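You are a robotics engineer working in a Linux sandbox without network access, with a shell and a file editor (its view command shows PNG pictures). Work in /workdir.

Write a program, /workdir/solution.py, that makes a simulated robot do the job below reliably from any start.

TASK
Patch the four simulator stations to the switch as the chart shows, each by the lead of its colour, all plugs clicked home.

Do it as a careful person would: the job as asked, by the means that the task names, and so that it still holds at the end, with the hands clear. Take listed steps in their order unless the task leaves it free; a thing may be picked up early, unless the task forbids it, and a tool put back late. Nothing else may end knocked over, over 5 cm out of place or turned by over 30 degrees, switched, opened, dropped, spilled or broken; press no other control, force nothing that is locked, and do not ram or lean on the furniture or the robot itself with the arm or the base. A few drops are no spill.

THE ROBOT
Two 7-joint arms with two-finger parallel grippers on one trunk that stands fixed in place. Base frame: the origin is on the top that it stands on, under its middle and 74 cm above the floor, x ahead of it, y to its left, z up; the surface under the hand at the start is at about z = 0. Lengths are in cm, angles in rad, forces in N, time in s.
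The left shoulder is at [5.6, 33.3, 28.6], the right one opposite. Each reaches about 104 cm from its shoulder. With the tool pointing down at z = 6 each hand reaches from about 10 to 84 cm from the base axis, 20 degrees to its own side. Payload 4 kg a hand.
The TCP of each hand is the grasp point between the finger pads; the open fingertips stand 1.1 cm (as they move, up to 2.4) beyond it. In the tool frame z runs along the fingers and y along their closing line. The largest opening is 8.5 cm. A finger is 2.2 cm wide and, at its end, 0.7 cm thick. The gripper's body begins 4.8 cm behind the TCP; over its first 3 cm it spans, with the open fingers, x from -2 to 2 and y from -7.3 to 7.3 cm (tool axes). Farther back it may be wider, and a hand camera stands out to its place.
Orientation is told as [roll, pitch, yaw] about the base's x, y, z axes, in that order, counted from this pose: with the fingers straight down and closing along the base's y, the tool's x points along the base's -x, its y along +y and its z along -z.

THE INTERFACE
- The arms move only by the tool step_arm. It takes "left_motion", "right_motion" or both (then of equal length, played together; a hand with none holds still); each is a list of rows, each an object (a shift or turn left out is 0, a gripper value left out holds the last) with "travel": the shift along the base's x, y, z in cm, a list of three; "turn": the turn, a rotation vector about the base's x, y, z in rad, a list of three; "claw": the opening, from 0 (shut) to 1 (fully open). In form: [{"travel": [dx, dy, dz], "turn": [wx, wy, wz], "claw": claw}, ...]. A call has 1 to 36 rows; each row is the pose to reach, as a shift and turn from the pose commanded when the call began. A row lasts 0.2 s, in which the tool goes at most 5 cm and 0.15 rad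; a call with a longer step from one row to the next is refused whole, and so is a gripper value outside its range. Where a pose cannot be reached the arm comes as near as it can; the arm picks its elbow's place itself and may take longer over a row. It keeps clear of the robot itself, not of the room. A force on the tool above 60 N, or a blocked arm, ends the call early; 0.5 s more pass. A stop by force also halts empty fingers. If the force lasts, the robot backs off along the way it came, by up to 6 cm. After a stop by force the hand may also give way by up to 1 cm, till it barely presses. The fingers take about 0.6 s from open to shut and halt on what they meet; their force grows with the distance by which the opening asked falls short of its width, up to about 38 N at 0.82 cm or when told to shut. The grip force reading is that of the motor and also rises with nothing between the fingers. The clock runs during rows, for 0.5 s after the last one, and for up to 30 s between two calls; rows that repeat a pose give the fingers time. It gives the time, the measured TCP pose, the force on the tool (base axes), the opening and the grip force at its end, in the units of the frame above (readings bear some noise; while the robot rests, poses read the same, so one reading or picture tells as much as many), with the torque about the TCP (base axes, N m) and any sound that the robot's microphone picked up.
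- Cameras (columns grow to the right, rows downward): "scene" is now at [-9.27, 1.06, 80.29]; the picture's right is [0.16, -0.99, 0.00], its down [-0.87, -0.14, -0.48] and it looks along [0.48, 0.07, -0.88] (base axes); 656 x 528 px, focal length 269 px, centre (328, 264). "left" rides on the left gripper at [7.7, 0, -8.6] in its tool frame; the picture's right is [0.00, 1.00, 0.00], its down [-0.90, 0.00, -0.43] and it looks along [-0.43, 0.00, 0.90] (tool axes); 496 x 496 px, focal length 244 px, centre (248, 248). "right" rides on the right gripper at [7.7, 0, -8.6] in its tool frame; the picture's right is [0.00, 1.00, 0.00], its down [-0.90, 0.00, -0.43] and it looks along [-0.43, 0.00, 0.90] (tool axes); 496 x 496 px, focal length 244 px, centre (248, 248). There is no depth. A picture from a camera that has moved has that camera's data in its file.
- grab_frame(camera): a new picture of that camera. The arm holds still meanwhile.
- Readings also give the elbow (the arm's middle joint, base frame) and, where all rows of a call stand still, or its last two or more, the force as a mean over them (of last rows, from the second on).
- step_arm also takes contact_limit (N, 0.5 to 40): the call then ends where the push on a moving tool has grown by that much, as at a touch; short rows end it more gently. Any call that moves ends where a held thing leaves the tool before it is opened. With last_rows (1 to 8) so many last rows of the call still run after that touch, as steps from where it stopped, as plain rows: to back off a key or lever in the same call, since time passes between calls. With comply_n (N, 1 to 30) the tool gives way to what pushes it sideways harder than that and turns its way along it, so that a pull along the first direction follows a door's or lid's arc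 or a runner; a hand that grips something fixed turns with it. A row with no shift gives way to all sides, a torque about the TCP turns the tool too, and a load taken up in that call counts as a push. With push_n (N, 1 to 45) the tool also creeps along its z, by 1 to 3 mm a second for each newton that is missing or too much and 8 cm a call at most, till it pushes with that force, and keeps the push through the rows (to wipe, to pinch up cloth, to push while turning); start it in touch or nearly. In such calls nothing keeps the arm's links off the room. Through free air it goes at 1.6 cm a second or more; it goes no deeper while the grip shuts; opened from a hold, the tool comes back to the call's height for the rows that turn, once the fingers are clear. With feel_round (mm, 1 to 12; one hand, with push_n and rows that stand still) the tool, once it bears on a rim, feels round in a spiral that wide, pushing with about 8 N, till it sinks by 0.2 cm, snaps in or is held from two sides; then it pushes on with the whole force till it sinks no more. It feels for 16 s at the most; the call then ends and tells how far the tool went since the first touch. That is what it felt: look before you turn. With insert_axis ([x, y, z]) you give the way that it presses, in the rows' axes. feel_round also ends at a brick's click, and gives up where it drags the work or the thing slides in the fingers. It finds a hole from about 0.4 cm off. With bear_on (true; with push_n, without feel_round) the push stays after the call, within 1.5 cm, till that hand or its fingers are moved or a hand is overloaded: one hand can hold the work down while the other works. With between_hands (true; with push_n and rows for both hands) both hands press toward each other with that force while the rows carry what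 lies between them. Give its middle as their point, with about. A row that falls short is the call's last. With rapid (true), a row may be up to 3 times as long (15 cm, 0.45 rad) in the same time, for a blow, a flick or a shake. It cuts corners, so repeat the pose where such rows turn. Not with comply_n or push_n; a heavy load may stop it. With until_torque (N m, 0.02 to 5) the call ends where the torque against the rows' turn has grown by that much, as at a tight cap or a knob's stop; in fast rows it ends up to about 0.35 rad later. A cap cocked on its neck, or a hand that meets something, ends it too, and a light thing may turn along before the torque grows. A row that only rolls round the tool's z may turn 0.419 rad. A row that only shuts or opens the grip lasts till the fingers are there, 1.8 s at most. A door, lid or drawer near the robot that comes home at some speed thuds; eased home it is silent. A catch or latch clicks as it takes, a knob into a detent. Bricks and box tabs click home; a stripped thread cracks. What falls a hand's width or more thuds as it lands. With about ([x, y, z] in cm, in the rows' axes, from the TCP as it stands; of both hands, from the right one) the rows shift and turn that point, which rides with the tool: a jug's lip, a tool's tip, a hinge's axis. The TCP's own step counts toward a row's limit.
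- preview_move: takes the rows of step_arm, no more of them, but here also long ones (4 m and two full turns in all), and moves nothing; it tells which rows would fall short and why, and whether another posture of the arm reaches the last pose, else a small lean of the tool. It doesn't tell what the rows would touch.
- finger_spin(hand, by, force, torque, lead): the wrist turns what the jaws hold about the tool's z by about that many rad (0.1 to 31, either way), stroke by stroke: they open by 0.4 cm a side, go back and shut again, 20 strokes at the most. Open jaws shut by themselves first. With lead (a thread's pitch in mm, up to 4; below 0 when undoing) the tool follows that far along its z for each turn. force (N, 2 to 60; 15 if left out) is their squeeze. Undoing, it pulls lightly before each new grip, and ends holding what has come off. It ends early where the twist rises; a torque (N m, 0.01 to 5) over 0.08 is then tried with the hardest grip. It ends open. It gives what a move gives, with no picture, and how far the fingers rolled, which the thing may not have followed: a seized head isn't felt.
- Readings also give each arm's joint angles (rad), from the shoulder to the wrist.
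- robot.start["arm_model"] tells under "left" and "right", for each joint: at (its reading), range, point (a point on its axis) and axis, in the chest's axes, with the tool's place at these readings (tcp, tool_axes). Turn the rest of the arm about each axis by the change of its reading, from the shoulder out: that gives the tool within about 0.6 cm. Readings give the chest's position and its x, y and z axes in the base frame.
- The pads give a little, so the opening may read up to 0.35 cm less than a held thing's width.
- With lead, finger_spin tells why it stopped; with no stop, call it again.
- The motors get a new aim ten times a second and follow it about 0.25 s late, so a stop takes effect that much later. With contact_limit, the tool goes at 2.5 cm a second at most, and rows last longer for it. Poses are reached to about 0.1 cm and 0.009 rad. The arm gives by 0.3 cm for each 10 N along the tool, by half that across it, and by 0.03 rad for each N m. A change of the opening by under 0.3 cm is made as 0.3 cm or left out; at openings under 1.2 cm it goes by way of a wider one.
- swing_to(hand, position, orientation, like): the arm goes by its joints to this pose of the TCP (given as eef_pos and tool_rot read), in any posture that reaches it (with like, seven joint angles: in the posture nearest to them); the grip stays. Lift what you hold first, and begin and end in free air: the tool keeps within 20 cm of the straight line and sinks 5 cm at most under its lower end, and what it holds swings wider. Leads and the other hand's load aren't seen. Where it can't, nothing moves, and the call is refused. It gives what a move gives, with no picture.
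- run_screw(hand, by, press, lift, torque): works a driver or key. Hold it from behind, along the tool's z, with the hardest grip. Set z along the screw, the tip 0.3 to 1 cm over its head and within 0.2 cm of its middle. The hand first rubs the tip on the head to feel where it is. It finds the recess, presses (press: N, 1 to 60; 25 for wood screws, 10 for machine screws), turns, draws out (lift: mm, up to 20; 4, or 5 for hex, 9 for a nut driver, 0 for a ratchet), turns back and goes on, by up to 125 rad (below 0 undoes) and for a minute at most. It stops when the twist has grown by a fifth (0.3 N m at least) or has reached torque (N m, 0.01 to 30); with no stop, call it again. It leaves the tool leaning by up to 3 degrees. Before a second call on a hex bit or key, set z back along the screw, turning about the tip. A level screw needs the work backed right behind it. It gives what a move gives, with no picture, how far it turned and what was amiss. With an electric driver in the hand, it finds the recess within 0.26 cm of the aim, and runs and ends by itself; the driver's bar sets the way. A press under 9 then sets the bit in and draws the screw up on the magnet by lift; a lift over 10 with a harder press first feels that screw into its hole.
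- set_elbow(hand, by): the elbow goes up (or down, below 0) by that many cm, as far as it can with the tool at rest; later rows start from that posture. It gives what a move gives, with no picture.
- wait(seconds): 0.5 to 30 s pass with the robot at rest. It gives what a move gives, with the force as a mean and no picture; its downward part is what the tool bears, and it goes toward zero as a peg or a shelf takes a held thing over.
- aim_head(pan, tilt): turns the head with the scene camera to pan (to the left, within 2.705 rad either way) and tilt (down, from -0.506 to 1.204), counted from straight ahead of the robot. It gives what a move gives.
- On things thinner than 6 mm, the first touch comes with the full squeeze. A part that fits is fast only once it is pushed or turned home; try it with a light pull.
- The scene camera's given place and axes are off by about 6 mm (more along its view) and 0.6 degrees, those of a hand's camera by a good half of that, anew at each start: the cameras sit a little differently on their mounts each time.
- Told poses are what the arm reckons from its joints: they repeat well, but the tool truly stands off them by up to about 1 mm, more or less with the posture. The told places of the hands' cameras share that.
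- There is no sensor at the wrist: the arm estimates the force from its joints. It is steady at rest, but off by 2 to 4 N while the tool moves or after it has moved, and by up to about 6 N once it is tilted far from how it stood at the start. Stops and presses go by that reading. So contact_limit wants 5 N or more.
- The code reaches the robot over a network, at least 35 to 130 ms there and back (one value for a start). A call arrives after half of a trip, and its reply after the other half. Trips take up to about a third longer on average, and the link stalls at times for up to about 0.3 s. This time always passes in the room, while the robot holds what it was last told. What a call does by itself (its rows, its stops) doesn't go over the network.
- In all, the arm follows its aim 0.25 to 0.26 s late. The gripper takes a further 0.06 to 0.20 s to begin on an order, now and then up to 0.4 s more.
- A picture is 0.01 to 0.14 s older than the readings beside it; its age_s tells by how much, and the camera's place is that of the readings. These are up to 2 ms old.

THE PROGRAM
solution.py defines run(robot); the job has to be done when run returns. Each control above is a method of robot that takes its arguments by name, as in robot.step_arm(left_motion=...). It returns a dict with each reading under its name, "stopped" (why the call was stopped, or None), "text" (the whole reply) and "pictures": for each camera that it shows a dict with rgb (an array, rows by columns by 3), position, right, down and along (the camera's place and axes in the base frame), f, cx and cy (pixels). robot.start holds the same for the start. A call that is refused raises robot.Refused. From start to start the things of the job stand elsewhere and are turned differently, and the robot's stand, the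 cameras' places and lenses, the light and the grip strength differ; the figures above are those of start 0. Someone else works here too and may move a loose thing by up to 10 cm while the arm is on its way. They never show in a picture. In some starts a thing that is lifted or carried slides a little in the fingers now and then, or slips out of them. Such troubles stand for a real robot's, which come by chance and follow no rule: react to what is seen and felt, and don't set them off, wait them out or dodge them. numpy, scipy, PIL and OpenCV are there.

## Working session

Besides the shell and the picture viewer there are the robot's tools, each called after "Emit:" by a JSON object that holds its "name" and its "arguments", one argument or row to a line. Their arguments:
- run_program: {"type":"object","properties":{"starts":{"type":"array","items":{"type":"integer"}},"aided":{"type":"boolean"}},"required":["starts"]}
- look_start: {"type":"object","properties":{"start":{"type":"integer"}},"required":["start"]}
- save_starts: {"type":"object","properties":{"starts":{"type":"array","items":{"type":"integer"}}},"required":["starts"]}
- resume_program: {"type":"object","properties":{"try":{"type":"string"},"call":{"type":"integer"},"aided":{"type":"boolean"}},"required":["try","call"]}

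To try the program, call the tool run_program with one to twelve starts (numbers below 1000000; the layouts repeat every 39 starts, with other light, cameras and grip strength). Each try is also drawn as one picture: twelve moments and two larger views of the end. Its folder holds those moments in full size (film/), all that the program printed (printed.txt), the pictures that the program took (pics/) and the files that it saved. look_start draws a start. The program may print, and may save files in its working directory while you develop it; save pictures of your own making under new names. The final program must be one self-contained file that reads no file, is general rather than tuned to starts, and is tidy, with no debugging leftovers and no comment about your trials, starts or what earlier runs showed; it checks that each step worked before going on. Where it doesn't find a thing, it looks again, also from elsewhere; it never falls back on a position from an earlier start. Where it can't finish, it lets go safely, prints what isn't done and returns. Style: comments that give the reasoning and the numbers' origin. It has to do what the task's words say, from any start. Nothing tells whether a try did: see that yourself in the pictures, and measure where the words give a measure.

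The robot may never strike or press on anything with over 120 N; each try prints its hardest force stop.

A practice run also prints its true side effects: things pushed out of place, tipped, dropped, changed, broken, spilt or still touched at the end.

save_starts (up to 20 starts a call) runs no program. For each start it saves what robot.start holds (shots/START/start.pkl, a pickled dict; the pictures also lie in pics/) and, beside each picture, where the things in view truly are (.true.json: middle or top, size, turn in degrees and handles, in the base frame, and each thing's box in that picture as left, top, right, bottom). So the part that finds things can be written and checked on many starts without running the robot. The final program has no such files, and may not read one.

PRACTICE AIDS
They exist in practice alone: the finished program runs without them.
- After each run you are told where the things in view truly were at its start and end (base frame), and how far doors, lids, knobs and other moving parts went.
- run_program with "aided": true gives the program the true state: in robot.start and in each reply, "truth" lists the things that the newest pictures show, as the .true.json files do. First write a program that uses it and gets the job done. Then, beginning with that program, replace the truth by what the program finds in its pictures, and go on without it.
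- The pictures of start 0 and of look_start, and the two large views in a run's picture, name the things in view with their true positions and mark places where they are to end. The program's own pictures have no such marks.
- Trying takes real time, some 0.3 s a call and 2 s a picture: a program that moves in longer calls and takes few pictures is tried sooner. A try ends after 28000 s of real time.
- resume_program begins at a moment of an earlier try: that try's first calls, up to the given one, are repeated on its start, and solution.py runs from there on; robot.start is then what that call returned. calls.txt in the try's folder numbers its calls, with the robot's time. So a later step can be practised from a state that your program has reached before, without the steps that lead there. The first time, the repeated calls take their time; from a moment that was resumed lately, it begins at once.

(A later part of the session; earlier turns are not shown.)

```bash
cd /workdir; cat src/b_plan.py src/c_route.py
```

```text
# ---------------------------------------------------------------- arms and room

def _mirrored(balls):
    return [(x, side * y, z, r) for x, y, z, r in balls for side in (1, -1)]


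# Balls (x, y, z, radius; tool frame) that cover the hand at GRIP_OPENING,
# measured in side views.  The first FINGER_BALLS may come close to things.
HAND_BALLS = np.array(
    _mirrored([(0.7, 1.6, 1.95, 0.45), (-0.7, 1.6, 1.95, 0.45), (0, 1.55, 0.4, 0.95)])
    + _mirrored([(0, 3.3, -2.7, 0.9), (0, 4.3, -4.7, 0.9), (0, 5.3, -6.8, 1.2), (0, 1.8, -4.5, 2.1),
                 (6.3, 2.6, -15.6, 2.2)])
    + [(0, 0, -8, 3.2), (0, 0, -12, 4.1), (0, 0, -17, 4.0), (0, 0, -22, 4.0), (0, 0, -26.5, 4.5),
       (8.2, 0, -10, 2.0), (-3.8, 0, -10, 2.0)])
FINGER_BALLS = 6
LINK_RADII = np.array([5.2, 4.6, 4.6, 4.8, 6.5, 5.2, 5.2, 5.2])    # wrist to upper arm
BALL_RADII = np.r_[HAND_BALLS[:, 3], LINK_RADII]
HAND_AND_WRIST = len(HAND_BALLS) + 1
# Fingers may touch; the hand's pose is known well, the links' only to 0.6 cm.
BALL_MARGINS = np.r_[[-0.25] * FINGER_BALLS, [0.2] * (len(HAND_BALLS) - FINGER_BALLS), [1.0] * len(LINK_RADII)]
COARSE_BALLS = np.r_[4, 5, 10, 11, 14:len(BALL_RADII)]
JOINT_MARGIN = 0.1              # nearer to a joint's end the arm leaves its predicted way


class Linkage:
    """Kinematics of one arm, for many postures at once."""

    def __init__(self, model, chest):
        self.rest = np.array(model["at"])
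        self.low, self.high = np.array(model["range"]).T
        self.points = np.array(model["point"]) + chest
        self.axes = unit(np.array(model["axis"]))
        self.tool = pose(np.array(model["tcp"]) + chest,
                         Rotation.from_matrix(np.array(model["tool_axes"]).T).as_matrix())
        self.skews = np.cross(np.eye(3), self.axes[:, None])
        self.seeds = np.random.default_rng(0).uniform([-2.2, 0.1, -2, 0.6, -3, -2, -3], [2.2, 1.5, 2, 2.4, 3, 2, 3], (70, 7))
        self.column = np.array([[*self.points[0, :2], z, r] for z, r in
                                ((3, 5.0), (9, 5.0), (15, 5.0), (21, 5.2), (self.points[1, 2], 6.8))])

    def forward(self, q):
        """Tool poses, joint points and joint axes."""
        axes, shift = np.tile(np.eye(3), (len(q), 1, 1)), np.zeros((len(q), 3))
        points, directions = [], []
        for i, skew in enumerate(self.skews):
            point = axes @ self.points[i] + shift
            points.append(point)
            directions.append(axes @ self.axes[i])
            angle = (q[:, i] - self.rest[i])[:, None, None]
            axes = axes @ (np.eye(3) + np.sin(angle) * skew + (1 - np.cos(angle)) * (skew @ skew))
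            shift = point - axes @ self.points[i]
        return pose(shift, axes) @ self.tool, np.stack(points, 1), np.stack(directions, 1)

    def step(self, q, goal, damping=1e-5):
        """The least joint motion toward the goal, which is how the arm follows rows."""
        tool, points, axes = self.forward(q)
        error = np.c_[(goal[..., :3, 3] - tool[:, :3, 3]) / 50, turn_between(tool, goal)]
        jac = np.concatenate([np.cross(axes, tool[:, None, :3, 3] - points) / 50, axes], 2)
        gram = np.swapaxes(jac, 1, 2) @ jac + damping * np.eye(6)
        return (jac @ np.linalg.solve(gram, error[..., None]))[..., 0], np.linalg.norm(error, axis=1)

    def solve(self, goals, seeds):
        """Postures for the goals, searched from the seeds, and which of them were found."""
        q = seeds.copy()
        for _ in range(30):
            change, error = self.step(q, goals, 2e-3)
            q += change / np.maximum(1, np.abs(change).max(1, keepdims=True) / 0.5)
            q[:, ::2] = (q[:, ::2] + np.pi) % (2 * np.pi) - np.pi
            q[:, 1::2] = np.clip(q[:, 1::2], self.low[1::2], self.high[1::2])
        return q, (error < 2e-3) & (q[:, 1] > -0.3)     # the mirrored shoulder adds only long swings

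    def joint_slack(self, q):
        return np.minimum(q - self.low, self.high - q).min(1) - JOINT_MARGIN

    def balls(self, q):
        """Middles of the balls that cover the moving part of the arm (see BALL_RADII)."""
        tool, points, _ = self.forward(q)
        hand = HAND_BALLS[:, :3] @ np.swapaxes(tool[:, :3, :3], 1, 2) + tool[:, None, :3, 3]
        shoulder, elbow, wrist = points[:, 1], points[:, 3], points[:, 5]
        links = [wrist + s * (elbow - wrist) for s in (0, 0.25, 0.5, 0.75, 1)]
        links += [elbow + s * (shoulder - elbow) for s in (0.2, 0.4, 0.6)]
        return np.concatenate([hand, np.stack(links, 1)], 1)


def gap_to_balls(points, balls):
    squares = ((points ** 2).sum(-1)[..., None] - 2 * points @ balls[:, :3].T
               + (balls[:, :3] ** 2).sum(-1))
    return (np.sqrt(np.maximum(squares, 0)) - balls[:, 3]).min(-1)


def _gap_to_box(points, low, high):
    excess = np.maximum(np.array(low) - points, points - np.array(high))
    return np.linalg.norm(np.maximum(excess, 0), axis=-1) + np.minimum(excess.max(-1), 0)


def gap_to_boxes(rail, points):
    local = (points - rail[:3, 3]) @ rail[:3, :3]
    return _gap_to_box(local, (-BOX_FRONT, RAIL_RIGHT, -9), (BOX_BACK, RAIL_LEFT, BOX_TOP))


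class Room:
    """What an arm has to keep clear of: bench, boxes, chart, wall, mast and the other arm."""

    # Foot, bracket and pole of the head's mast, from hand camera pictures.
    MAST = np.array([(0, 0, 2, 5.2), (2.8, 0, 8, 3.2)]
                    + [(-1.5 - 0.15 * h, 0, 10 + h, 3.2) for h in range(0, 70, 5)])

    def __init__(self, rail, chart, filled_ports, linkage, other_linkage, other_joints):
        self.rail, self.chart, self.linkage, self.filled = rail, chart, linkage, list(filled_ports)
        other = np.c_[other_linkage.balls(other_joints[None])[0], BALL_RADII + 1.0][COARSE_BALLS]
        self.robot = np.vstack([self.MAST, other_linkage.column, other])
        self.plugs = np.array([(0, PORT_OFFSETS[i], BOX_TOP + h, r) for i in filled_ports
                               for h, r in ((0.8, 0.7), (1.7, 0.7), (2.8, 0.45))])

    def gaps(self, points, aloft=False):
        """Distance to the nearest thing; aloft, loose and plugged cords count as well."""
        local = (points - self.rail[:3, 3]) @ self.rail[:3, :3]
        y, z = local[..., 1], local[..., 2]
        chart = np.maximum((points - self.chart[:3, 3]) @ self.chart[:3, 2], z - CHART_HEIGHT - 1.5)
        # Other people's things, up to 13 cm tall, begin a hand's length beside the rail.
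        clutter = np.maximum((z + y - RAIL_RIGHT + 13) * 0.7, z - 13)
        wall = self.rail[0, 3] + WALL_BEHIND - points[..., 0]
        gaps = [z - 6 * aloft, chart - 2 * aloft, wall, clutter, gap_to_boxes(self.rail, points) - 3 * aloft,
                gap_to_balls(points, self.robot) - 1.5 * aloft]
        if len(self.plugs):
            gaps.append(gap_to_balls(local, self.plugs))
            if aloft:
                gaps.append(_gap_to_box(local, (-8, RAIL_RIGHT, 0), (20, RAIL_LEFT, ARCH_HEIGHT)))
        return np.min(gaps, 0)

    def hand_fits(self, tools):
        points = HAND_BALLS[:, :3] @ np.swapaxes(tools[..., :3, :3], -1, -2) + tools[..., None, :3, 3]
        return (self.gaps(points) > (BALL_RADII + BALL_MARGINS)[:len(HAND_BALLS)]).all(-1)

    def is_awkward(self, port, seat):
        """A hand that leans over filled ports, or back among the arches, tends to hook a cord."""
        back, left = seat[:3, 2] @ self.rail[:3, :2]
        return any(back > 0.5 or left * (PORT_OFFSETS[other] - PORT_OFFSETS[port]) > 1 for other in self.filled)

    def wrist_fits(self, points):
        return self.gaps(points) > LINK_RADII[0] + 1

    def slack(self, q, aloft=False):
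        """Spare room of postures in cm, below 0 if too tight; 0.1 rad of a joint counts as 1 cm."""
        points = self.linkage.balls(q)
        gaps = self.gaps(points, aloft) - BALL_RADII - BALL_MARGINS
        own = gap_to_balls(points[:, :HAND_AND_WRIST], self.linkage.column) - BALL_RADII[:HAND_AND_WRIST] - 1
        # The hand works close to things by design: where it fits, its room doesn't rank postures.
        hand = gaps[:, :len(HAND_BALLS)].min(1)
        in_front = points[:, :HAND_AND_WRIST, 0].min(1) + 15            # what is behind the robot hasn't been seen
        return np.min([np.where(hand < 0, hand, np.inf), gaps[:, len(HAND_BALLS):].min(1), own.min(1), in_front,
                       10 * self.linkage.joint_slack(q)], 0)

    def trace(self, q, waypoints, least=np.inf, grace=0.0):
        """Follow straight ways through the waypoints; gives the end postures and the least slack (plus grace)."""
        q = q.copy()
        least = least + np.zeros(len(q))
        last = self.linkage.forward(q)[0]
        for waypoint in waypoints:
            waypoint = np.broadcast_to(waypoint, last.shape)
            alive = np.flatnonzero(least > 0)
            count = steps_between(last[alive], waypoint[alive], 3.5, 0.2) if len(alive) else 0
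            for k in range(1, count + 1):
                goal = blend(last[alive], waypoint[alive], k / count)
                change, _ = self.linkage.step(q[alive], goal)
                touch_up, _ = self.linkage.step(q[alive] + change, goal)
                q[alive] += change + touch_up
                # A joint that has to race means a way too near to a singular posture.
                calm = 10 * (0.6 - np.abs(change).max(1) - 3 * np.abs(touch_up).max(1))
                least[alive] = np.min([least[alive], self.slack(q[alive]) + grace, calm], 0)
                alive = alive[least[alive] > 0]
                if not len(alive):
                    break
            last = waypoint
        return q, least

    def postures(self, goal, near):
        """The distinct postures that reach a pose with room to spare."""
        q, found = self.linkage.solve(goal, np.vstack([near, self.linkage.seeds]))
        kept = []
        for posture in q[found & (self.slack(q) > 0)]:
            if all(np.abs(posture - other).max() > 0.25 for other in kept):
                kept.append(posture)
        return np.array(kept).reshape(-1, 7)

    def swing_is_clear(self, a, b):
        """For pairs of postures: is the straight way of the joints free, or no tighter than its ends?"""
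        a, b = np.broadcast_arrays(np.atleast_2d(a), np.atleast_2d(b))
        count = int(np.abs(b - a).max() / 0.1) + 2
        way = (a[:, None] + np.linspace(0, 1, count)[:, None] * (b - a)[:, None]).reshape(-1, 7)
        clear = True
        for aloft in (False, True):
            slack = self.slack(way, aloft).reshape(len(a), count)
            clear &= (slack >= np.minimum(slack[:, [0, -1]].min(1, keepdims=True), 0) - 0.05).all(1)
        return clear

    def swings(self, a, b, variant=0):
        """Postures to swing through from a to b, or None; each variant above 0 gives another detour."""
        if not variant and self.swing_is_clear(a, b)[0]:
            return [b]
        rng = np.random.default_rng(variant)
        vias = a + rng.uniform(0, 1, (900, 7)) * (b - a) + rng.normal(size=(900, 7)) * rng.uniform(0.1, 1, (900, 1))
        vias = vias[self.slack(vias, aloft=True) > 0.5 + variant]
        tips = self.linkage.forward(np.vstack([a, b, vias]))[0][:, :3, 3]
        detours = np.linalg.norm(tips[2:, None] - tips[:2], axis=2).sum(1)
        vias = vias[np.argsort(swing_length(a, vias) + swing_length(vias, b) + 0.03 * detours)]
        firsts, lasts = [], []
        for batch in _batches(vias):
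            first, last = self.swing_is_clear(a, batch), self.swing_is_clear(batch, b)
            if (first & last).any():
                return [batch[first & last][0], b]
            firsts += list(batch[first])
            lasts += list(batch[last])
        pairs = sorted(product(firsts[:40], lasts[:40]), key=lambda pair: swing_length(*pair))
        for batch in _batches(np.array(pairs[:400])):
            clear = self.swing_is_clear(batch[:, 0], batch[:, 1])
            if clear.any():
                return [*batch[clear][0], b]
        return None


def _batches(items, size=25):
    return (items[i:i + size] for i in range(0, len(items), size))


def swing_length(a, b):
    """The slowest joint sets a swing's time; the shoulder's joints count more, as they sweep more room."""
    change = np.abs(b - a)
    return change.max(-1) + 0.3 * change[..., :4].sum(-1)

# ---------------------------------------------------------------- routes of a plug

SEATED_HEIGHT = BOX_TOP + BOOT_HALF[0]                  # of the boot's middle
CARRY_HEIGHT = SEATED_HEIGHT + NOSE_LENGTH + 0.35       # the nose just clears the boxes
DRAW_BACK = 4.5                                         # takes the fingers off a seated plug and its cord
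# Leans of the fingers from the plug's axis (see grip_pose), the best first.  A flatter hand meets
# the bench when it takes the plug; a steeper one meets it, or the boxes, when it plugs in.
PLUGGING_LEANS = np.radians([54, 46, 62, 38, -54, 70, -62, 30, -48, 24])
CARRYING_LEANS = np.radians([80, 62, 100, -80, 48, 118, 34])

AWKWARD_COST = 12.0             # costs count roughly in rad of joint travel; a plain route has 3 to 8

# A route: the posture over the plug, the plug's frame and the lean of the grip, the frame's pose at
# the goal, the kind of way there (see carry), and for a port its number, the level run before it
# and whether the hand leans awkwardly there.
Route = namedtuple("Route", "cost posture frame lean goal way port run_in awkward", defaults=(None, None, False))


def _heading_and_tilt(tools):
    axes = tools[..., :3, :3] @ TOOL_DOWN
    quaternion = Rotation.from_matrix(axes).as_quat()
    heading = 2 * np.arctan2(quaternion[..., 2:3], quaternion[..., 3:])
    return heading, Rotation.from_matrix(turn(-heading * Z) @ axes).as_rotvec()


def swivel_between(a, b, near=0.0):
    """The hand's turn about the vertical from a to b; of the possible ones, that nearest to the one given."""
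    change = (_heading_and_tilt(b)[0] - _heading_and_tilt(a)[0])[..., 0]
    return near + (change - near + np.pi) % (2 * np.pi) - np.pi


def carry(a, b, way):
    """Tool poses from a to b on a straight line.

    The way is two numbers: about how far the hand swivels, and how much its tilting
    comes before (above 0) or after its swivelling, which steers round a straight wrist.
    """
    (heading, tilt), (_, end_tilt) = _heading_and_tilt(a), _heading_and_tilt(b)
    swivel, haste = swivel_between(a, b, way[..., 0])[..., None], way[..., 1:]
    return [pose(a[..., :3, 3] + share * (b[..., :3, 3] - a[..., :3, 3]),
                 turn((heading + (share - early) * swivel) * Z) @ turn(tilt + (share + early) * (end_tilt - tilt)) @ TOOL_DOWN)
            for share in (0.2, 0.4, 0.6, 0.8, 1.0) for early in [haste * share * (1 - share)]]


def grip_frames(plug):
    """The plug's frame for each way that the hand could come at it, the best first."""
    frames = []
    for quarter in range(4):
        axes = plug[:3, :3] @ turn(quarter * np.pi / 2 * X)
        roll = np.arctan2(axes[2, 1], axes[2, 2])
        if abs(axes[2, 0]) > 0.9:                       # standing: any face will do
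            frames.append((0.0, pose(plug[:3, 3], axes)))
            continue
        # Closing fingers mostly turn the plug flat between them, so the hand need not match its roll:
        # it follows as far as it stays clear of the bench, or rolls to keep its knuckles off a box.
        for hand_roll in (np.clip(roll, -0.3, 0.3), -0.13, 0.13, -0.26, 0.26, -0.42, 0.42):
            if abs(hand_roll - roll) < 0.8:
                frames.append((0.5 * abs(hand_roll) + abs(hand_roll - roll),
                               pose(plug[:3, 3], axes @ turn((hand_roll - roll) * X))))
    return [frame for _, frame in sorted(frames, key=lambda item: item[0])]


def off_bench(tool):
    """The same pose, raised if a corner of the open fingers would meet the bench."""
    corners = np.array([(x, y, FINGER_REACH) for x in (-FINGER_HALF_WIDTH, FINGER_HALF_WIDTH) for y in (-1.6, 1.6)])
    lowest = (corners @ tool[2, :3]).min() + tool[2, 3]
    return shifted(tool, max(0.0, 0.12 - lowest) * Z)


def grasp_pose(frame, lean):
    return off_bench(frame @ grip_pose(lean))


def followed(frame, plug):
    """A grip's frame moved onto a newer sighting of its plug, keeping the hand's roll."""
    return pose(plug[:3, 3], turn(np.cross(frame[:3, 0], plug[:3, 0])) @ frame[:3, :3])


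def raised(tools, plugs):
    """The same poses with the plug at carrying height."""
    return shifted(tools, np.maximum(CARRY_HEIGHT - plugs[..., 2:3, 3], 4.0) * Z)


def is_wide_grip(frame, plug):
    """Do fingers that close along the frame's y take the plug across its wide side?"""
    return abs(frame[:3, 1] @ plug[:3, 1]) > np.sqrt(0.5)


def seat_poses(rail, port, wide_grip):
    """Poses of the gripped plug's frame in a port; the port's wide side lies along the row."""
    tops = [-X, X] if wide_grip else [-Y, Y]
    return [rail @ plug_pose([0, PORT_OFFSETS[port], SEATED_HEIGHT], -Z, top) for top in tops]


def leans_forward(seat):
    """Does the hand lean toward the robot when it has the plug's frame at this pose?"""
    return seat[0, 2] < -0.5


def docking_way(seated_tool, run_in):
    """In front of the port, over it, in it, and drawn back.

    The plug comes in level from the front, under the arches of other leads;
    its nose sweeps away a cord that lies on the port.
    """
    over = shifted(seated_tool, (CARRY_HEIGHT - SEATED_HEIGHT) * Z)
    return shifted(over, -run_in * X), over, seated_tool, shifted(seated_tool, -DRAW_BACK * seated_tool[:3, 2])


class Chains:
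    """Many trial motions at once: each has a posture, the pose it stands at, its slack, cost and choices."""

    def __init__(self, **columns):
        self.__dict__.update(columns)

    @classmethod
    def starting(cls, postures, tool, costs):
        count = len(postures)
        return cls(q=postures, first=postures, number=np.arange(count), cost=costs + np.zeros(count),
                   tool=np.tile(tool, (count, 1, 1)), slack=np.full(count, np.inf))

    def __len__(self):
        return len(self.q)

    def where(self, index, **more):
        return Chains(**{**{name: column[index] for name, column in vars(self).items()}, **more})

    def follow(self, room, waypoints):
        """The chains that get through the waypoints."""
        q, slack = room.trace(self.q, waypoints, self.slack)
        alive = slack > 0
        return self.where(alive, q=q[alive], slack=slack[alive],
                          tool=np.broadcast_to(waypoints[-1], self.tool.shape)[alive])

    def carried(self, room, waypoints):
        """The chains that get to the first waypoint by some way, and through the rest; the best first."""
        index, ways = [], []
        for i, short in enumerate(swivel_between(self.tool, waypoints[0])):
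            swivels = [short, short - np.copysign(2 * np.pi, short)][:1 + (abs(short) > 1.4)]
            ways += product(swivels, (0.0, 0.7, -0.7))
            index += [i] * (len(ways) - len(index))
        ways = np.array(ways)
        going = self.where(index, way=ways, cost=self.cost[index] + np.abs(ways) @ [0.8, 0.5])
        going = going.follow(room, carry(going.tool, waypoints[0], ways) + list(waypoints[1:]))
        going.cost = going.cost + 1.5 * np.maximum(2.0 - going.slack, 0)
        return going.where(np.argsort(going.cost))


class RoutePlanner:
    """Finds a grip and postures in which one arm can take a plug all the way to its goal."""

    def __init__(self, room, joints):
        self.room, self.joints = room, joints

    def may_reach(self, tools):
        """A quick test: the wrist, 31 cm behind the TCP, between elbow folded and elbow stretched."""
        wrist = tools[..., :3, 3] - 31 * tools[..., :3, 2]
        far = np.linalg.norm(wrist - self.room.linkage.points[1], axis=-1)
        return (far > 25) & (far < 72.5) & self.room.hand_fits(tools) & self.room.wrist_fits(wrist)

    def lift(self, plug, lean):
        """The grip's frame and the chains that have lifted the plug with this lean; or None."""
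        frames = grip_frames(plug)
        grasps = np.array([grasp_pose(frame, lean) for frame in frames]).reshape(-1, 4, 4)
        for i in np.flatnonzero((grasps[:, 2, 2] < -0.35) & self.may_reach(grasps))[:2]:
            above = raised(grasps[i], frames[i])
            q = self.room.postures(above, self.joints)
            askew = np.sort(np.abs(frames[i][:3, 1] @ plug[:3, 1:3]))[0]
            chains = Chains.starting(q, above, 0.6 * swing_length(self.joints, q) + 12 * askew)
            chains = chains.follow(self.room, [grasps[i], above])
            if len(chains):
                return frames[i], chains
        return None

    def dock(self, chains, frame, lean, port, wide_grip):
        """{a chain's number: its best Route into the port}."""
        routes = {}
        options = [(AWKWARD_COST * awkward + 2.0 * (run_in < 2), seat, run_in, awkward)
                   for seat in seat_poses(self.room.rail, port, wide_grip) for run_in in (4.0, 1.0)
                   for awkward in [self.room.is_awkward(port, seat)]]
        for extra, seat, run_in, awkward in sorted(options, key=lambda option: option[0]):
            waypoints = np.array(docking_way(seat @ grip_pose(lean), run_in))
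            hopeful = chains.where([number not in routes or routes[number].cost > cost + extra + 1.5
                                    for number, cost in zip(chains.number, chains.cost)])
            if len(hopeful) and self.may_reach(waypoints).all():
                done = hopeful.carried(self.room, waypoints)
                way_out = -X if leans_forward(seat) else unit(Z - waypoints[-1][:3, 2])
                cramped = self.room.trace(done.q, [shifted(waypoints[-1], 8 * way_out)])[1] <= 0 if len(done) else 0
                for cost, number, first, way in zip(done.cost + extra + 2.5 * cramped, done.number, done.first, done.way):
                    if number not in routes or cost < routes[number].cost:
                        routes[number] = Route(cost, first, frame, lean, seat, way, port, run_in, awkward)
        return routes

    def to_port(self, plug, lean, ports, doubt):
        """The best Route with this lean into one of the ports ({port: its cost}); or None.

        The plug may lie on its other face than it seems to; a posture that
        has no way for that case costs the doubt more.
        """
        frame, chains = self.lift(plug, lean) or (None, None)
        routes = []
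        for port, cost in ports.items() if chains else ():
            wide_grip = is_wide_grip(frame, plug)
            likely = self.dock(chains, frame, lean, port, wide_grip)
            other = self.dock(chains, frame, lean, port, not wide_grip) if doubt else {}
            routes += [route._replace(cost=route.cost + cost + doubt * (number not in other or other[number].awkward))
                       for number, route in likely.items()]
            routes += [route._replace(cost=route.cost + cost + 3 * doubt) for route in other.values()]
        return min(routes, key=lambda route: route.cost, default=None)

    def onward(self, tool, frame, lean, port, wide_grip):
        """The Route into the port for a plug that is in the fingers; or None."""
        chains = Chains.starting(self.joints[None], tool, 0.0).follow(self.room, [raised(tool, frame)])
        return self.dock(chains, frame, lean, port, wide_grip).get(0) if len(chains) else None

    def to_spot(self, frame, chains, lean, spot):
        """The Route by which one of the chains lays the plug on a spot of the bench; or None."""
        goal = grasp_pose(spot, lean)
        done = chains.carried(self.room, [raised(goal, spot), goal]) if self.may_reach(goal) else ()
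        return Route(done.cost[0], done.first[0], frame, lean, spot, done.way[0]) if len(done) else None
```

```bash
cd /workdir; cat src/d_arm.py src/h_bench.py
```

```text
# ---------------------------------------------------------------- driving an arm

CAMERA_IN_TOOL = np.array([7.7, 0.0, -8.6])
PARKED = np.array([-1.6, 0.45, -1.0, 1.5, 0.4, 1.4, 2.3])   # elbow out, hand high beside the rail
SNAG_FORCE = 15                 # well over the force reading's drift, and harmless to a cord
TUG_FORCE = 11                  # a cord pulled harder than this can unlatch its plug


class View:
    """A picture and the pose of its camera; a hand's picture also knows the hand's pose and opening."""

    def __init__(self, picture, mount=np.eye(4), tool=None, opening=None):
        axes = np.c_[picture["right"], picture["down"], picture["along"]]
        self.rgb = np.ascontiguousarray(picture["rgb"], np.uint8)
        self.told = pose(picture["position"], Rotation.from_matrix(axes).as_matrix())
        self.camera = self.told @ mount
        self.focal = picture["f"]
        self.centre = np.array([picture["cx"], picture["cy"]]) - 0.5
        self.tool, self.opening = tool, opening

    def project(self, points, camera=None):
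        camera = self.camera if camera is None else camera
        local = (points - camera[:3, 3]) @ camera[:3, :3]
        return self.centre + self.focal * local[..., :2] / np.maximum(local[..., 2:], 0.1)

    def rays(self, pixels):
        local = (np.asarray(pixels) - self.centre) / self.focal
        return unit(local @ self.camera[:3, :2].T + self.camera[:3, 2])

    def at_height(self, pixels, z):
        rays = self.rays(pixels)
        return self.camera[:3, 3] + rays * (z - self.camera[2, 3]) / np.minimum(rays[..., 2:], -1e-3)

    def scale_at(self, point):
        """Pixels to the cm."""
        return self.focal / max((point - self.camera[:3, 3]) @ self.camera[:3, 2], 0.1)

    def sample(self, points, image=None):
        """The picture's values at a grid of points; 0 outside it."""
        pixels = np.clip(self.project(points), -9, 2000).astype(np.float32)
        return cv2.remap(self.rgb if image is None else image, pixels[..., 0], pixels[..., 1], cv2.INTER_LINEAR)

    @cached_property
    def colours(self):
        return colour_strengths(self.rgb)

    @cached_property
    def unhidden(self):
        """1 where the camera's own hand can't be in the way."""
        mask = np.ones(self.rgb.shape[:2], np.uint8)
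        if self.tool is not None:
            gap = self.opening / 2
            tip = FINGER_REACH - 1.3 * (self.opening / FULL_OPENING) ** 2
            # Finger, its joint, the links and the palm, as boxes (low and high corner) in the tool's frame.
            boxes = [((-1.2, gap, -2.5), (1.2, gap + 1.2, tip + 0.1)),
                     ((-1.4, gap + 0.1, -4.0), (1.5, gap + 3.2, tip - 4.1)),
                     ((-2.0, 0.6, -8.0), (2.0, 7.3, tip - 6.0))]
            for low, high in boxes + [((-2.2, -2.0, -8.0), (2.2, 2.0, -5.5))]:
                for side in (1, -1):
                    corners = np.array(list(product(*zip(low, high)))) * [1, side, 1]
                    pixels = self.project(placed(self.tool, corners))
                    cv2.fillConvexPoly(mask, cv2.convexHull(np.clip(pixels, -3000, 3000).astype(np.int32)), 0)
        return mask


class Arm:
    """One arm: its latest readings and its moves."""

    def __init__(self, robot, side):
        self.robot, self.side = robot, side
        self.linkage = Linkage(robot.start["arm_model"][side], np.array(robot.start["chest position"]))
        self.mount = np.eye(4)      # the camera's true pose in the frame of its told one
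        self.rail = None            # the rail as this arm has measured it
        self.parked = False
        self.trail = []             # the poses that its rows have passed
        self.latches = 0            # snaps heard during its calls, less pops: a latch takes with one and lets go with the other
        self.read(robot.start)

    def read(self, reply):
        axes = Rotation.from_euler("xyz", reply[self.side + "_tool_rot"]).as_matrix() @ TOOL_DOWN
        self.tool = pose(reply[self.side + "_eef_pos"], axes)
        self.joints = np.array(reply[self.side + "_joint angles"])
        self.opening = reply[self.side + "_gripper_width"]
        self.force = np.array(reply[self.side + "_force"])
        return self.listen(reply)

    def listen(self, reply):
        self.latches += sum(line.count("snap") - line.count("pop")
                            for line in reply["text"].splitlines() if line.startswith("heard"))
        return reply

    def play(self, rows, **options):
        try:
            return self.read(self.robot.step_arm(**{self.side + "_motion": rows}, **options))
        except self.robot.Refused as refusal:
            raise Setback(f"a move was refused: {refusal}") from None

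    def rows_through(self, waypoints, pace):
        """Poses for successive rows, gathering and losing speed gently.

        A row goes up to 3.2 cm and 0.12 rad.  No joint turns by over 0.17 rad in one:
        at about 0.21 it lags, and the elbow leaves the way that was checked.
        """
        way, lengths, q = [self.tool], [], self.joints[None]
        for start, end in zip([self.tool, *waypoints], waypoints):
            count = steps_between(start, end, 3.2, 0.12)
            for k in range(1, count + 1):
                last, goal = way[-1], blend(start, end, k / count)
                change = self.linkage.step(q, goal, 1e-3)[0] - self.linkage.step(q, last, 1e-3)[0]
                q = q + self.linkage.step(q, goal, 1e-3)[0]
                way.append(goal)
                lengths.append(max(np.linalg.norm(goal[:3, 3] - last[:3, 3]) / 3.2, np.abs(change).max() / 0.17,
                                   np.linalg.norm(turn_between(last, goal)) / 0.12, 1e-6))
        marks = np.r_[0, np.cumsum(lengths)]
        count = int(np.ceil(marks[-1] / pace)) + (2 if marks[-1] > 0.3 * pace else 0)
        speeds = np.minimum(np.minimum(np.arange(count) + 1, count - np.arange(count)), 3)
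        poses = []
        for done in np.cumsum(speeds) / speeds.sum() * marks[-1]:
            leg = min(np.searchsorted(marks, done) - 1, len(lengths) - 1)
            poses.append(blend(way[leg], way[leg + 1], (done - marks[leg]) / lengths[leg]))
        return np.array(poses)

    def rows_to(self, poses):
        return [{"travel": list(p[:3, 3] - self.tool[:3, 3]), "turn": list(turn_between(self.tool, p))} for p in poses]

    def can_follow(self, waypoints):
        """The robot's own verdict on a way."""
        try:
            return "fall short" not in self.robot.preview_move(**{self.side + "_motion": self.rows_to(waypoints)})["text"]
        except self.robot.Refused:
            return False

    def move(self, waypoints, pace=1.0, **options):
        """Straight ways through the waypoints.  Raises Touch where a contact_limit ends the move."""
        self.parked = False
        poses, opening = self.rows_through(waypoints, pace), self.opening
        while len(poses):
            part = poses[:24]                           # under half a turn a call
            stopped = self.play(self.rows_to(part), **options)["stopped"]
            misses = (np.linalg.norm(part[:, :3, 3] - self.tool[:3, 3], axis=1)
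                      + 10 * np.linalg.norm(turn_between(part, self.tool), axis=1))
            done = misses.argmin() + 1 if stopped else len(part)
            self.trail += list(poses[:done])
            poses = poses[done:]
            if stopped and "left the tool" in stopped and self.opening > opening - 0.1:
                continue                                # the fingers still hold: it was a cord that they had brushed
            if stopped:
                raise (Touch if "as was asked" in stopped else Setback)(f"the {self.side} arm was {stopped}")
            if not self.is_at(part[-1], 0.8, 0.08):
                raise Setback(f"the {self.side} arm fell short of its way")

    def feels_something(self, waypoints, force, pace=1.0):
        """Move till the end, or till the force has grown by so much; tells which."""
        try:
            self.move(waypoints, pace, contact_limit=force)
        except Touch:
            return True
        return False

    def press_down(self, latches):
        """Push straight down till more than so many latches have taken, with 45 N at most; then ease off.

        The arm gives like a spring of 15 to 30 N a cm, and rows count from the
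        pose asked: so it goes in short steps, and takes back what it didn't sink.
        """
        height, step = self.tool[2, 3], 0.25
        for _ in range(20):
            if self.latches > latches or self.force[2] > 45:
                break
            stopped = self.play([{"travel": [0, 0, -step]}] * 2)["stopped"]
            height = self.tool[2, 3] if stopped else height - step
        self.play([{"travel": [0, 0, self.tool[2, 3] - height]}] * 2)

    def is_at(self, goal, distance, angle):
        return (np.linalg.norm(goal[:3, 3] - self.tool[:3, 3]) < distance
                and np.linalg.norm(turn_between(self.tool, goal)) < angle)

    def set_opening(self, opening):
        self.play([{"claw": opening / FULL_OPENING}])

    def swing(self, postures, goal=None):
        """By the joints through the postures, in pieces short enough to stay on the way that was checked.

        Tells whether the robot has made all the pieces; it may know of no way for one.
        """
        self.parked = False
        start = self.joints
        for i, posture in enumerate(postures):
            count = int(np.abs(posture - start)[:6].max() / 1.0) + 1
            for k in range(1, count + 1):
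                like = start + (posture - start) * k / count
                last = goal is not None and i == len(postures) - 1 and k == count
                target = goal if last else self.linkage.forward(like[None])[0][0]
                angles = Rotation.from_matrix(target[:3, :3] @ TOOL_DOWN).as_euler("xyz")
                try:
                    reply = self.read(self.robot.swing_to(hand=self.side, position=list(target[:3, 3]),
                                                          orientation=list(angles), like=list(like)))
                except self.robot.Refused:
                    return False
                if reply["stopped"]:
                    raise Setback(f"the {self.side} arm was stopped: {reply['stopped']}")
            start = posture
        return True

    def picture(self):
        reply = self.listen(self.robot.grab_frame(camera=self.side))
        return View(reply["pictures"][self.side], self.mount, self.tool, self.opening)


def eye_of(tools):
    return tools[..., :3, :3] @ CAMERA_IN_TOOL + tools[..., :3, 3]


def viewing_pose(target, distance, heading, tilt=(0.0, 0.0)):
    """A tool pose whose camera has the target 14 degrees off the fingers' line, where they never hide it."""
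    axes = turn(np.r_[tilt, 0.0]) @ turn(heading * Z) @ TOOL_DOWN
    return pose(target - axes @ (CAMERA_IN_TOOL + distance * np.array([-0.24, 0.0, 0.97])), axes)

# ---------------------------------------------------------------- getting about the bench

class Bench:
    """What is known of the bench, and the moves through free air."""

    def __init__(self, robot):
        self.robot = robot
        self.arms = [Arm(robot, "right"), Arm(robot, "left")]
        self.rail = None
        self.chart = None
        self.filled = {}            # port: colour of the lead that has clicked into it

    def other(self, arm):
        return self.arms[arm is self.arms[0]]

    def room(self, arm, other_joints=None):
        other = self.other(arm)
        chart = chart_face(self.rail, 6.5, 0.0) if self.chart is None else self.chart       # cautious until measured
        return Room(self.rail if arm.rail is None else arm.rail, chart, self.filled, arm.linkage,
                    other.linkage, other.joints if other_joints is None else other_joints)

    # ---- in and out among the cords

    def level_shifts(self, tool):
        """Ways out from under the leads' arches; rising there, the hand would hook one."""
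        front = (placed(tool, HAND_BALLS[:, :3])[:, 0] + HAND_BALLS[:, 3]).max()
        depth = min(front - self.rail[0, 3] + ARCH_REACH, 15)
        if not self.filled or depth < 2 or tool[2, 3] > ARCH_HEIGHT:
            return []
        return [share * depth * (aside - X) for share in (1, 0.7, 0.4) for aside in (0, 0.3 * Z, 0.4 * Y, -0.4 * Y)]

    @staticmethod
    def rising_shifts(tool, height=18.0):
        rise = min(height - tool[2, 3], 10)
        return [rise * way for way in (Z, Z - 0.6 * X, -tool[:3, 2], Z / 2)] if rise > 2 else []

    def free_ways(self, arm, joints, tool, shifts):
        """(pose, posture) at the end of each straight way that is free, or no tighter than its start."""
        if not len(shifts):
            return []
        room, goals = self.room(arm), shifted(tool, np.array(shifts))
        grace = max(0.15 - room.slack(joints[None])[0], 0)
        postures, slack = room.trace(np.tile(joints, (len(goals), 1)), [goals], grace=grace)
        return list(zip(goals[slack > 0], postures[slack > 0]))

    def back_away(self, arm, shifts):
        """Take the first free one of the ways; where a cord holds the hand back, return and take another."""
        start, tried = arm.tool, []
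        for goal, _ in self.free_ways(arm, arm.joints, start, shifts):
            way = unit(goal[:3, 3] - start[:3, 3])
            if all(way @ other < 0.96 for other in tried):
                if not arm.feels_something([goal], TUG_FORCE):
                    return
                arm.feels_something([start], SNAG_FORCE)
                tried.append(way)

    def withdraw(self, arm, upward=False):
        """Into free air: on the level as the hand came in, or upward where its own cord now lies in that way."""
        if upward:
            back = -arm.tool[:3, 2]
            self.back_away(arm, [far * unit(way) for far in (10, 5) for way in (back, back + Z, Z, back - X, Z - X)])
            self.back_away(arm, self.rising_shifts(arm.tool, ARCH_HEIGHT + 4))
        else:
            self.back_away(arm, self.level_shifts(arm.tool))
            self.back_away(arm, self.rising_shifts(arm.tool))

    def travel(self, arm, posture, goal=None):
        """Go to a posture.  A swing feels nothing, so near the cords the hand goes on by guarded, straight moves."""
        room, way_in = self.room(arm), []
        if goal is not None and room.slack(posture[None], aloft=True)[0] < 0:
            for shifts in (self.level_shifts, self.rising_shifts):
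                for outer in self.free_ways(arm, posture, goal, shifts(goal))[:1]:
                    way_in, (goal, posture) = [goal] + way_in, outer
        for variant in range(4):
            way = room.swings(arm.joints, posture, variant)
            if way is not None and arm.swing(way, goal):
                if way_in:
                    arm.move(way_in, contact_limit=SNAG_FORCE)
                return
            if variant % 2:             # the tight place may be where the arm is
                self.back_away(arm, [far * unit(way) for far in (8, 4)
                                     for way in (Z, Z - X, Z + Y, Z - Y, -arm.tool[:3, 2], -X, X, Y, -Y)])
        raise Setback(f"no free way for the {arm.side} arm")

    def park(self, arm):
        """Out of the other arm's way, with the wrist left as it is if that is shorter."""
        if not arm.parked:
            flipped = PARKED * [1, 1, 1, 1, 1, -1, 1] - [0, 0, 0, 0, np.pi, 0, 0]
            options = np.array([PARKED, flipped, flipped + [0, 0, 0, 0, 5.6, 0, 0]])
            options[:, 6] = np.clip(arm.joints[6], -2.6, 2.6)
            self.travel(arm, options[np.argmin(swing_length(arm.joints, options))])
            arm.parked = True

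    # ---- looking

    def is_open(self, points, eye):
        """Could a plug be at these points, and be seen there past the boxes and the mast?"""
        lines = points[:, None] + unit(eye - points)[:, None] * np.arange(0.5, 14, 0.7)[:, None]
        far = points[:, None] + (eye - points)[:, None] * np.linspace(0.1, 1, 10)[:, None]
        off_chart = (points - self.chart[:3, 3]) @ self.chart[:3, 2] > 1.2
        return off_chart & (gap_to_boxes(self.rail, lines).min(1) > 0) & (gap_to_balls(far, Room.MAST).min(1) > 0)

    def view_from(self, arm, goals, costs):
        """A picture from the pose that is best reached high above everything; a list of one, or empty."""
        if not len(goals):
            return []
        seeds = np.array([arm.joints, [0.3, 0.6, -0.3, 1.6, 0.2, 1.3, 2.0], [0.3, 0.6, -0.3, 1.6, 0.2, 1.3, -1.0]])
        goals, costs = np.repeat(goals, len(seeds), 0), np.repeat(costs, len(seeds))
        q, found = arm.linkage.solve(goals, np.resize(seeds, (len(goals), 7)))
        slack = self.room(arm, PARKED).slack(q, aloft=True)
        costs = costs + swing_length(arm.joints, q) - 0.5 * np.minimum(slack, 3)
        usable = np.flatnonzero(found & (slack > 0.5))
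        for best in usable[np.argsort(costs[usable])][:7:3]:
            self.park(self.other(arm))
            try:
                self.travel(arm, q[best], goals[best])
            except Setback as setback:
                print(setback)
            else:
                return [arm.picture()]
        return []

    def view_of(self, arm, target, distance, headings, tilt=(0.0, 0.0), apart_from=()):
        """A view of a target, 11 cm or more from some others; the hand may lean by 20 degrees more to get there."""
        leans = [(0, 0), (0.35, 0), (-0.35, 0), (0, 0.35), (0, -0.35)]
        goals = np.array([viewing_pose(target, distance, heading, np.add(tilt, lean))
                          for heading in headings for lean in leans])
        good = np.ones(len(goals), bool)
        for view in apart_from:
            good &= np.linalg.norm(eye_of(goals) - view.camera[:3, 3], axis=1) > 11
        return self.view_from(arm, goals[good], np.tile([0, 1, 1, 1, 1], len(headings))[good])

    def look_at(self, arm, target):
        """Two views of a place, some 15 cm apart; fewer where the arm can't get there."""
        views, headings = [], (0, 0.4, -0.4, 0.8, -0.8)
        for tilt in sorted([(0.24, 0.08), (-0.24, -0.12)], key=lambda tilt: tilt[0] * (arm.tool[1, 3] - target[1])):
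            views += (self.view_of(arm, target, 30, headings, tilt, views)
                      or self.view_of(arm, target, 37, headings, tilt, views))
        return views

    def look_across(self, arm, place, across):
        """A view of a place from 30 degrees or more toward either end of a direction; a list of one, or empty."""
        tilts = [far * np.array([np.cos(angle), np.sin(angle)]) for far in (0.4, 0.65) for angle in np.arange(8) * np.pi / 4]
        goals = np.array([viewing_pose(place, far, heading, tilt)
                          for far in (23, 29) for heading in (0, 0.8, -0.8) for tilt in tilts])
        sights = eye_of(goals) - place
        slants = np.abs(unit(sights) @ across)
        good = (slants > 0.5) & self.is_open(np.tile(place, (len(goals), 1)), place + sights)
        return self.view_from(arm, goals[good], (0.15 * np.linalg.norm(sights, axis=1) - 4 * slants)[good])

    def find_rail(self):
        """The rail's rough place, from the head; if it isn't seen, from other angles."""
        self.rail = glimpse_rail(View(self.robot.start["pictures"]["scene"]))
        for pan in (0.2, 0.7, -0.4):
            if self.rail is None:
                self.robot.aim_head(pan=pan, tilt=1.0)
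                self.rail = glimpse_rail(View(self.robot.grab_frame(camera="scene")["pictures"]["scene"]))
        if self.rail is None:
            raise Setback("the switch was not found")

    def survey(self, arm):
        """Measure the rail with this arm's camera, and that camera's mount with it; gives the views."""
        stations, middle, switch = placed(self.rail, [(0, y, BOX_TOP) for y in (-13, -5, 5)])
        sights = [(middle, 25, (0, 0.2, -0.2)), (stations, 21, (0.75, 0.6)), (switch, 21, (-0.75, -0.6))]
        for distance in (0, 3, 7):
            views = []
            for target, far, headings in sights:
                views += (self.view_of(arm, target, far + distance, headings)
                          or self.view_of(arm, middle, far + distance + 4, headings))
            rail = align_rail(views[0], self.rail) if len(views) > 1 else None
            found = rail is not None and calibrate(views, rail)
            if found:
                arm.mount, arm.rail = found
                self.rail = arm.rail
                return views
        raise Setback(f"the {arm.side} camera could not measure the ports")

    def study_chart(self, arm, views):
        """Where the chart stands, and {colour: its two ports}; more views are added until it is legible."""
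        for y, height, far in ((-12, 15, 27), (-2, 15, 27), (-20, 13, 25), (6, 13, 25), (-8, 16, 34), (-8, 10, 24)):
            target = placed(self.rail, [9 + CHART_SLOPE * height, y, height])
            views = views + self.view_of(arm, target, far, (0, 0.2, -0.2), (0, -0.4))
            chart = locate_chart(views, arm.rail) if len(views) > 4 else None
            patches = chart is not None and read_chart(chart_rows(views, chart), port_labels(views, arm.rail))
            if patches:
                self.chart = chart
                return patches
        raise Setback("the chart could not be read")
```

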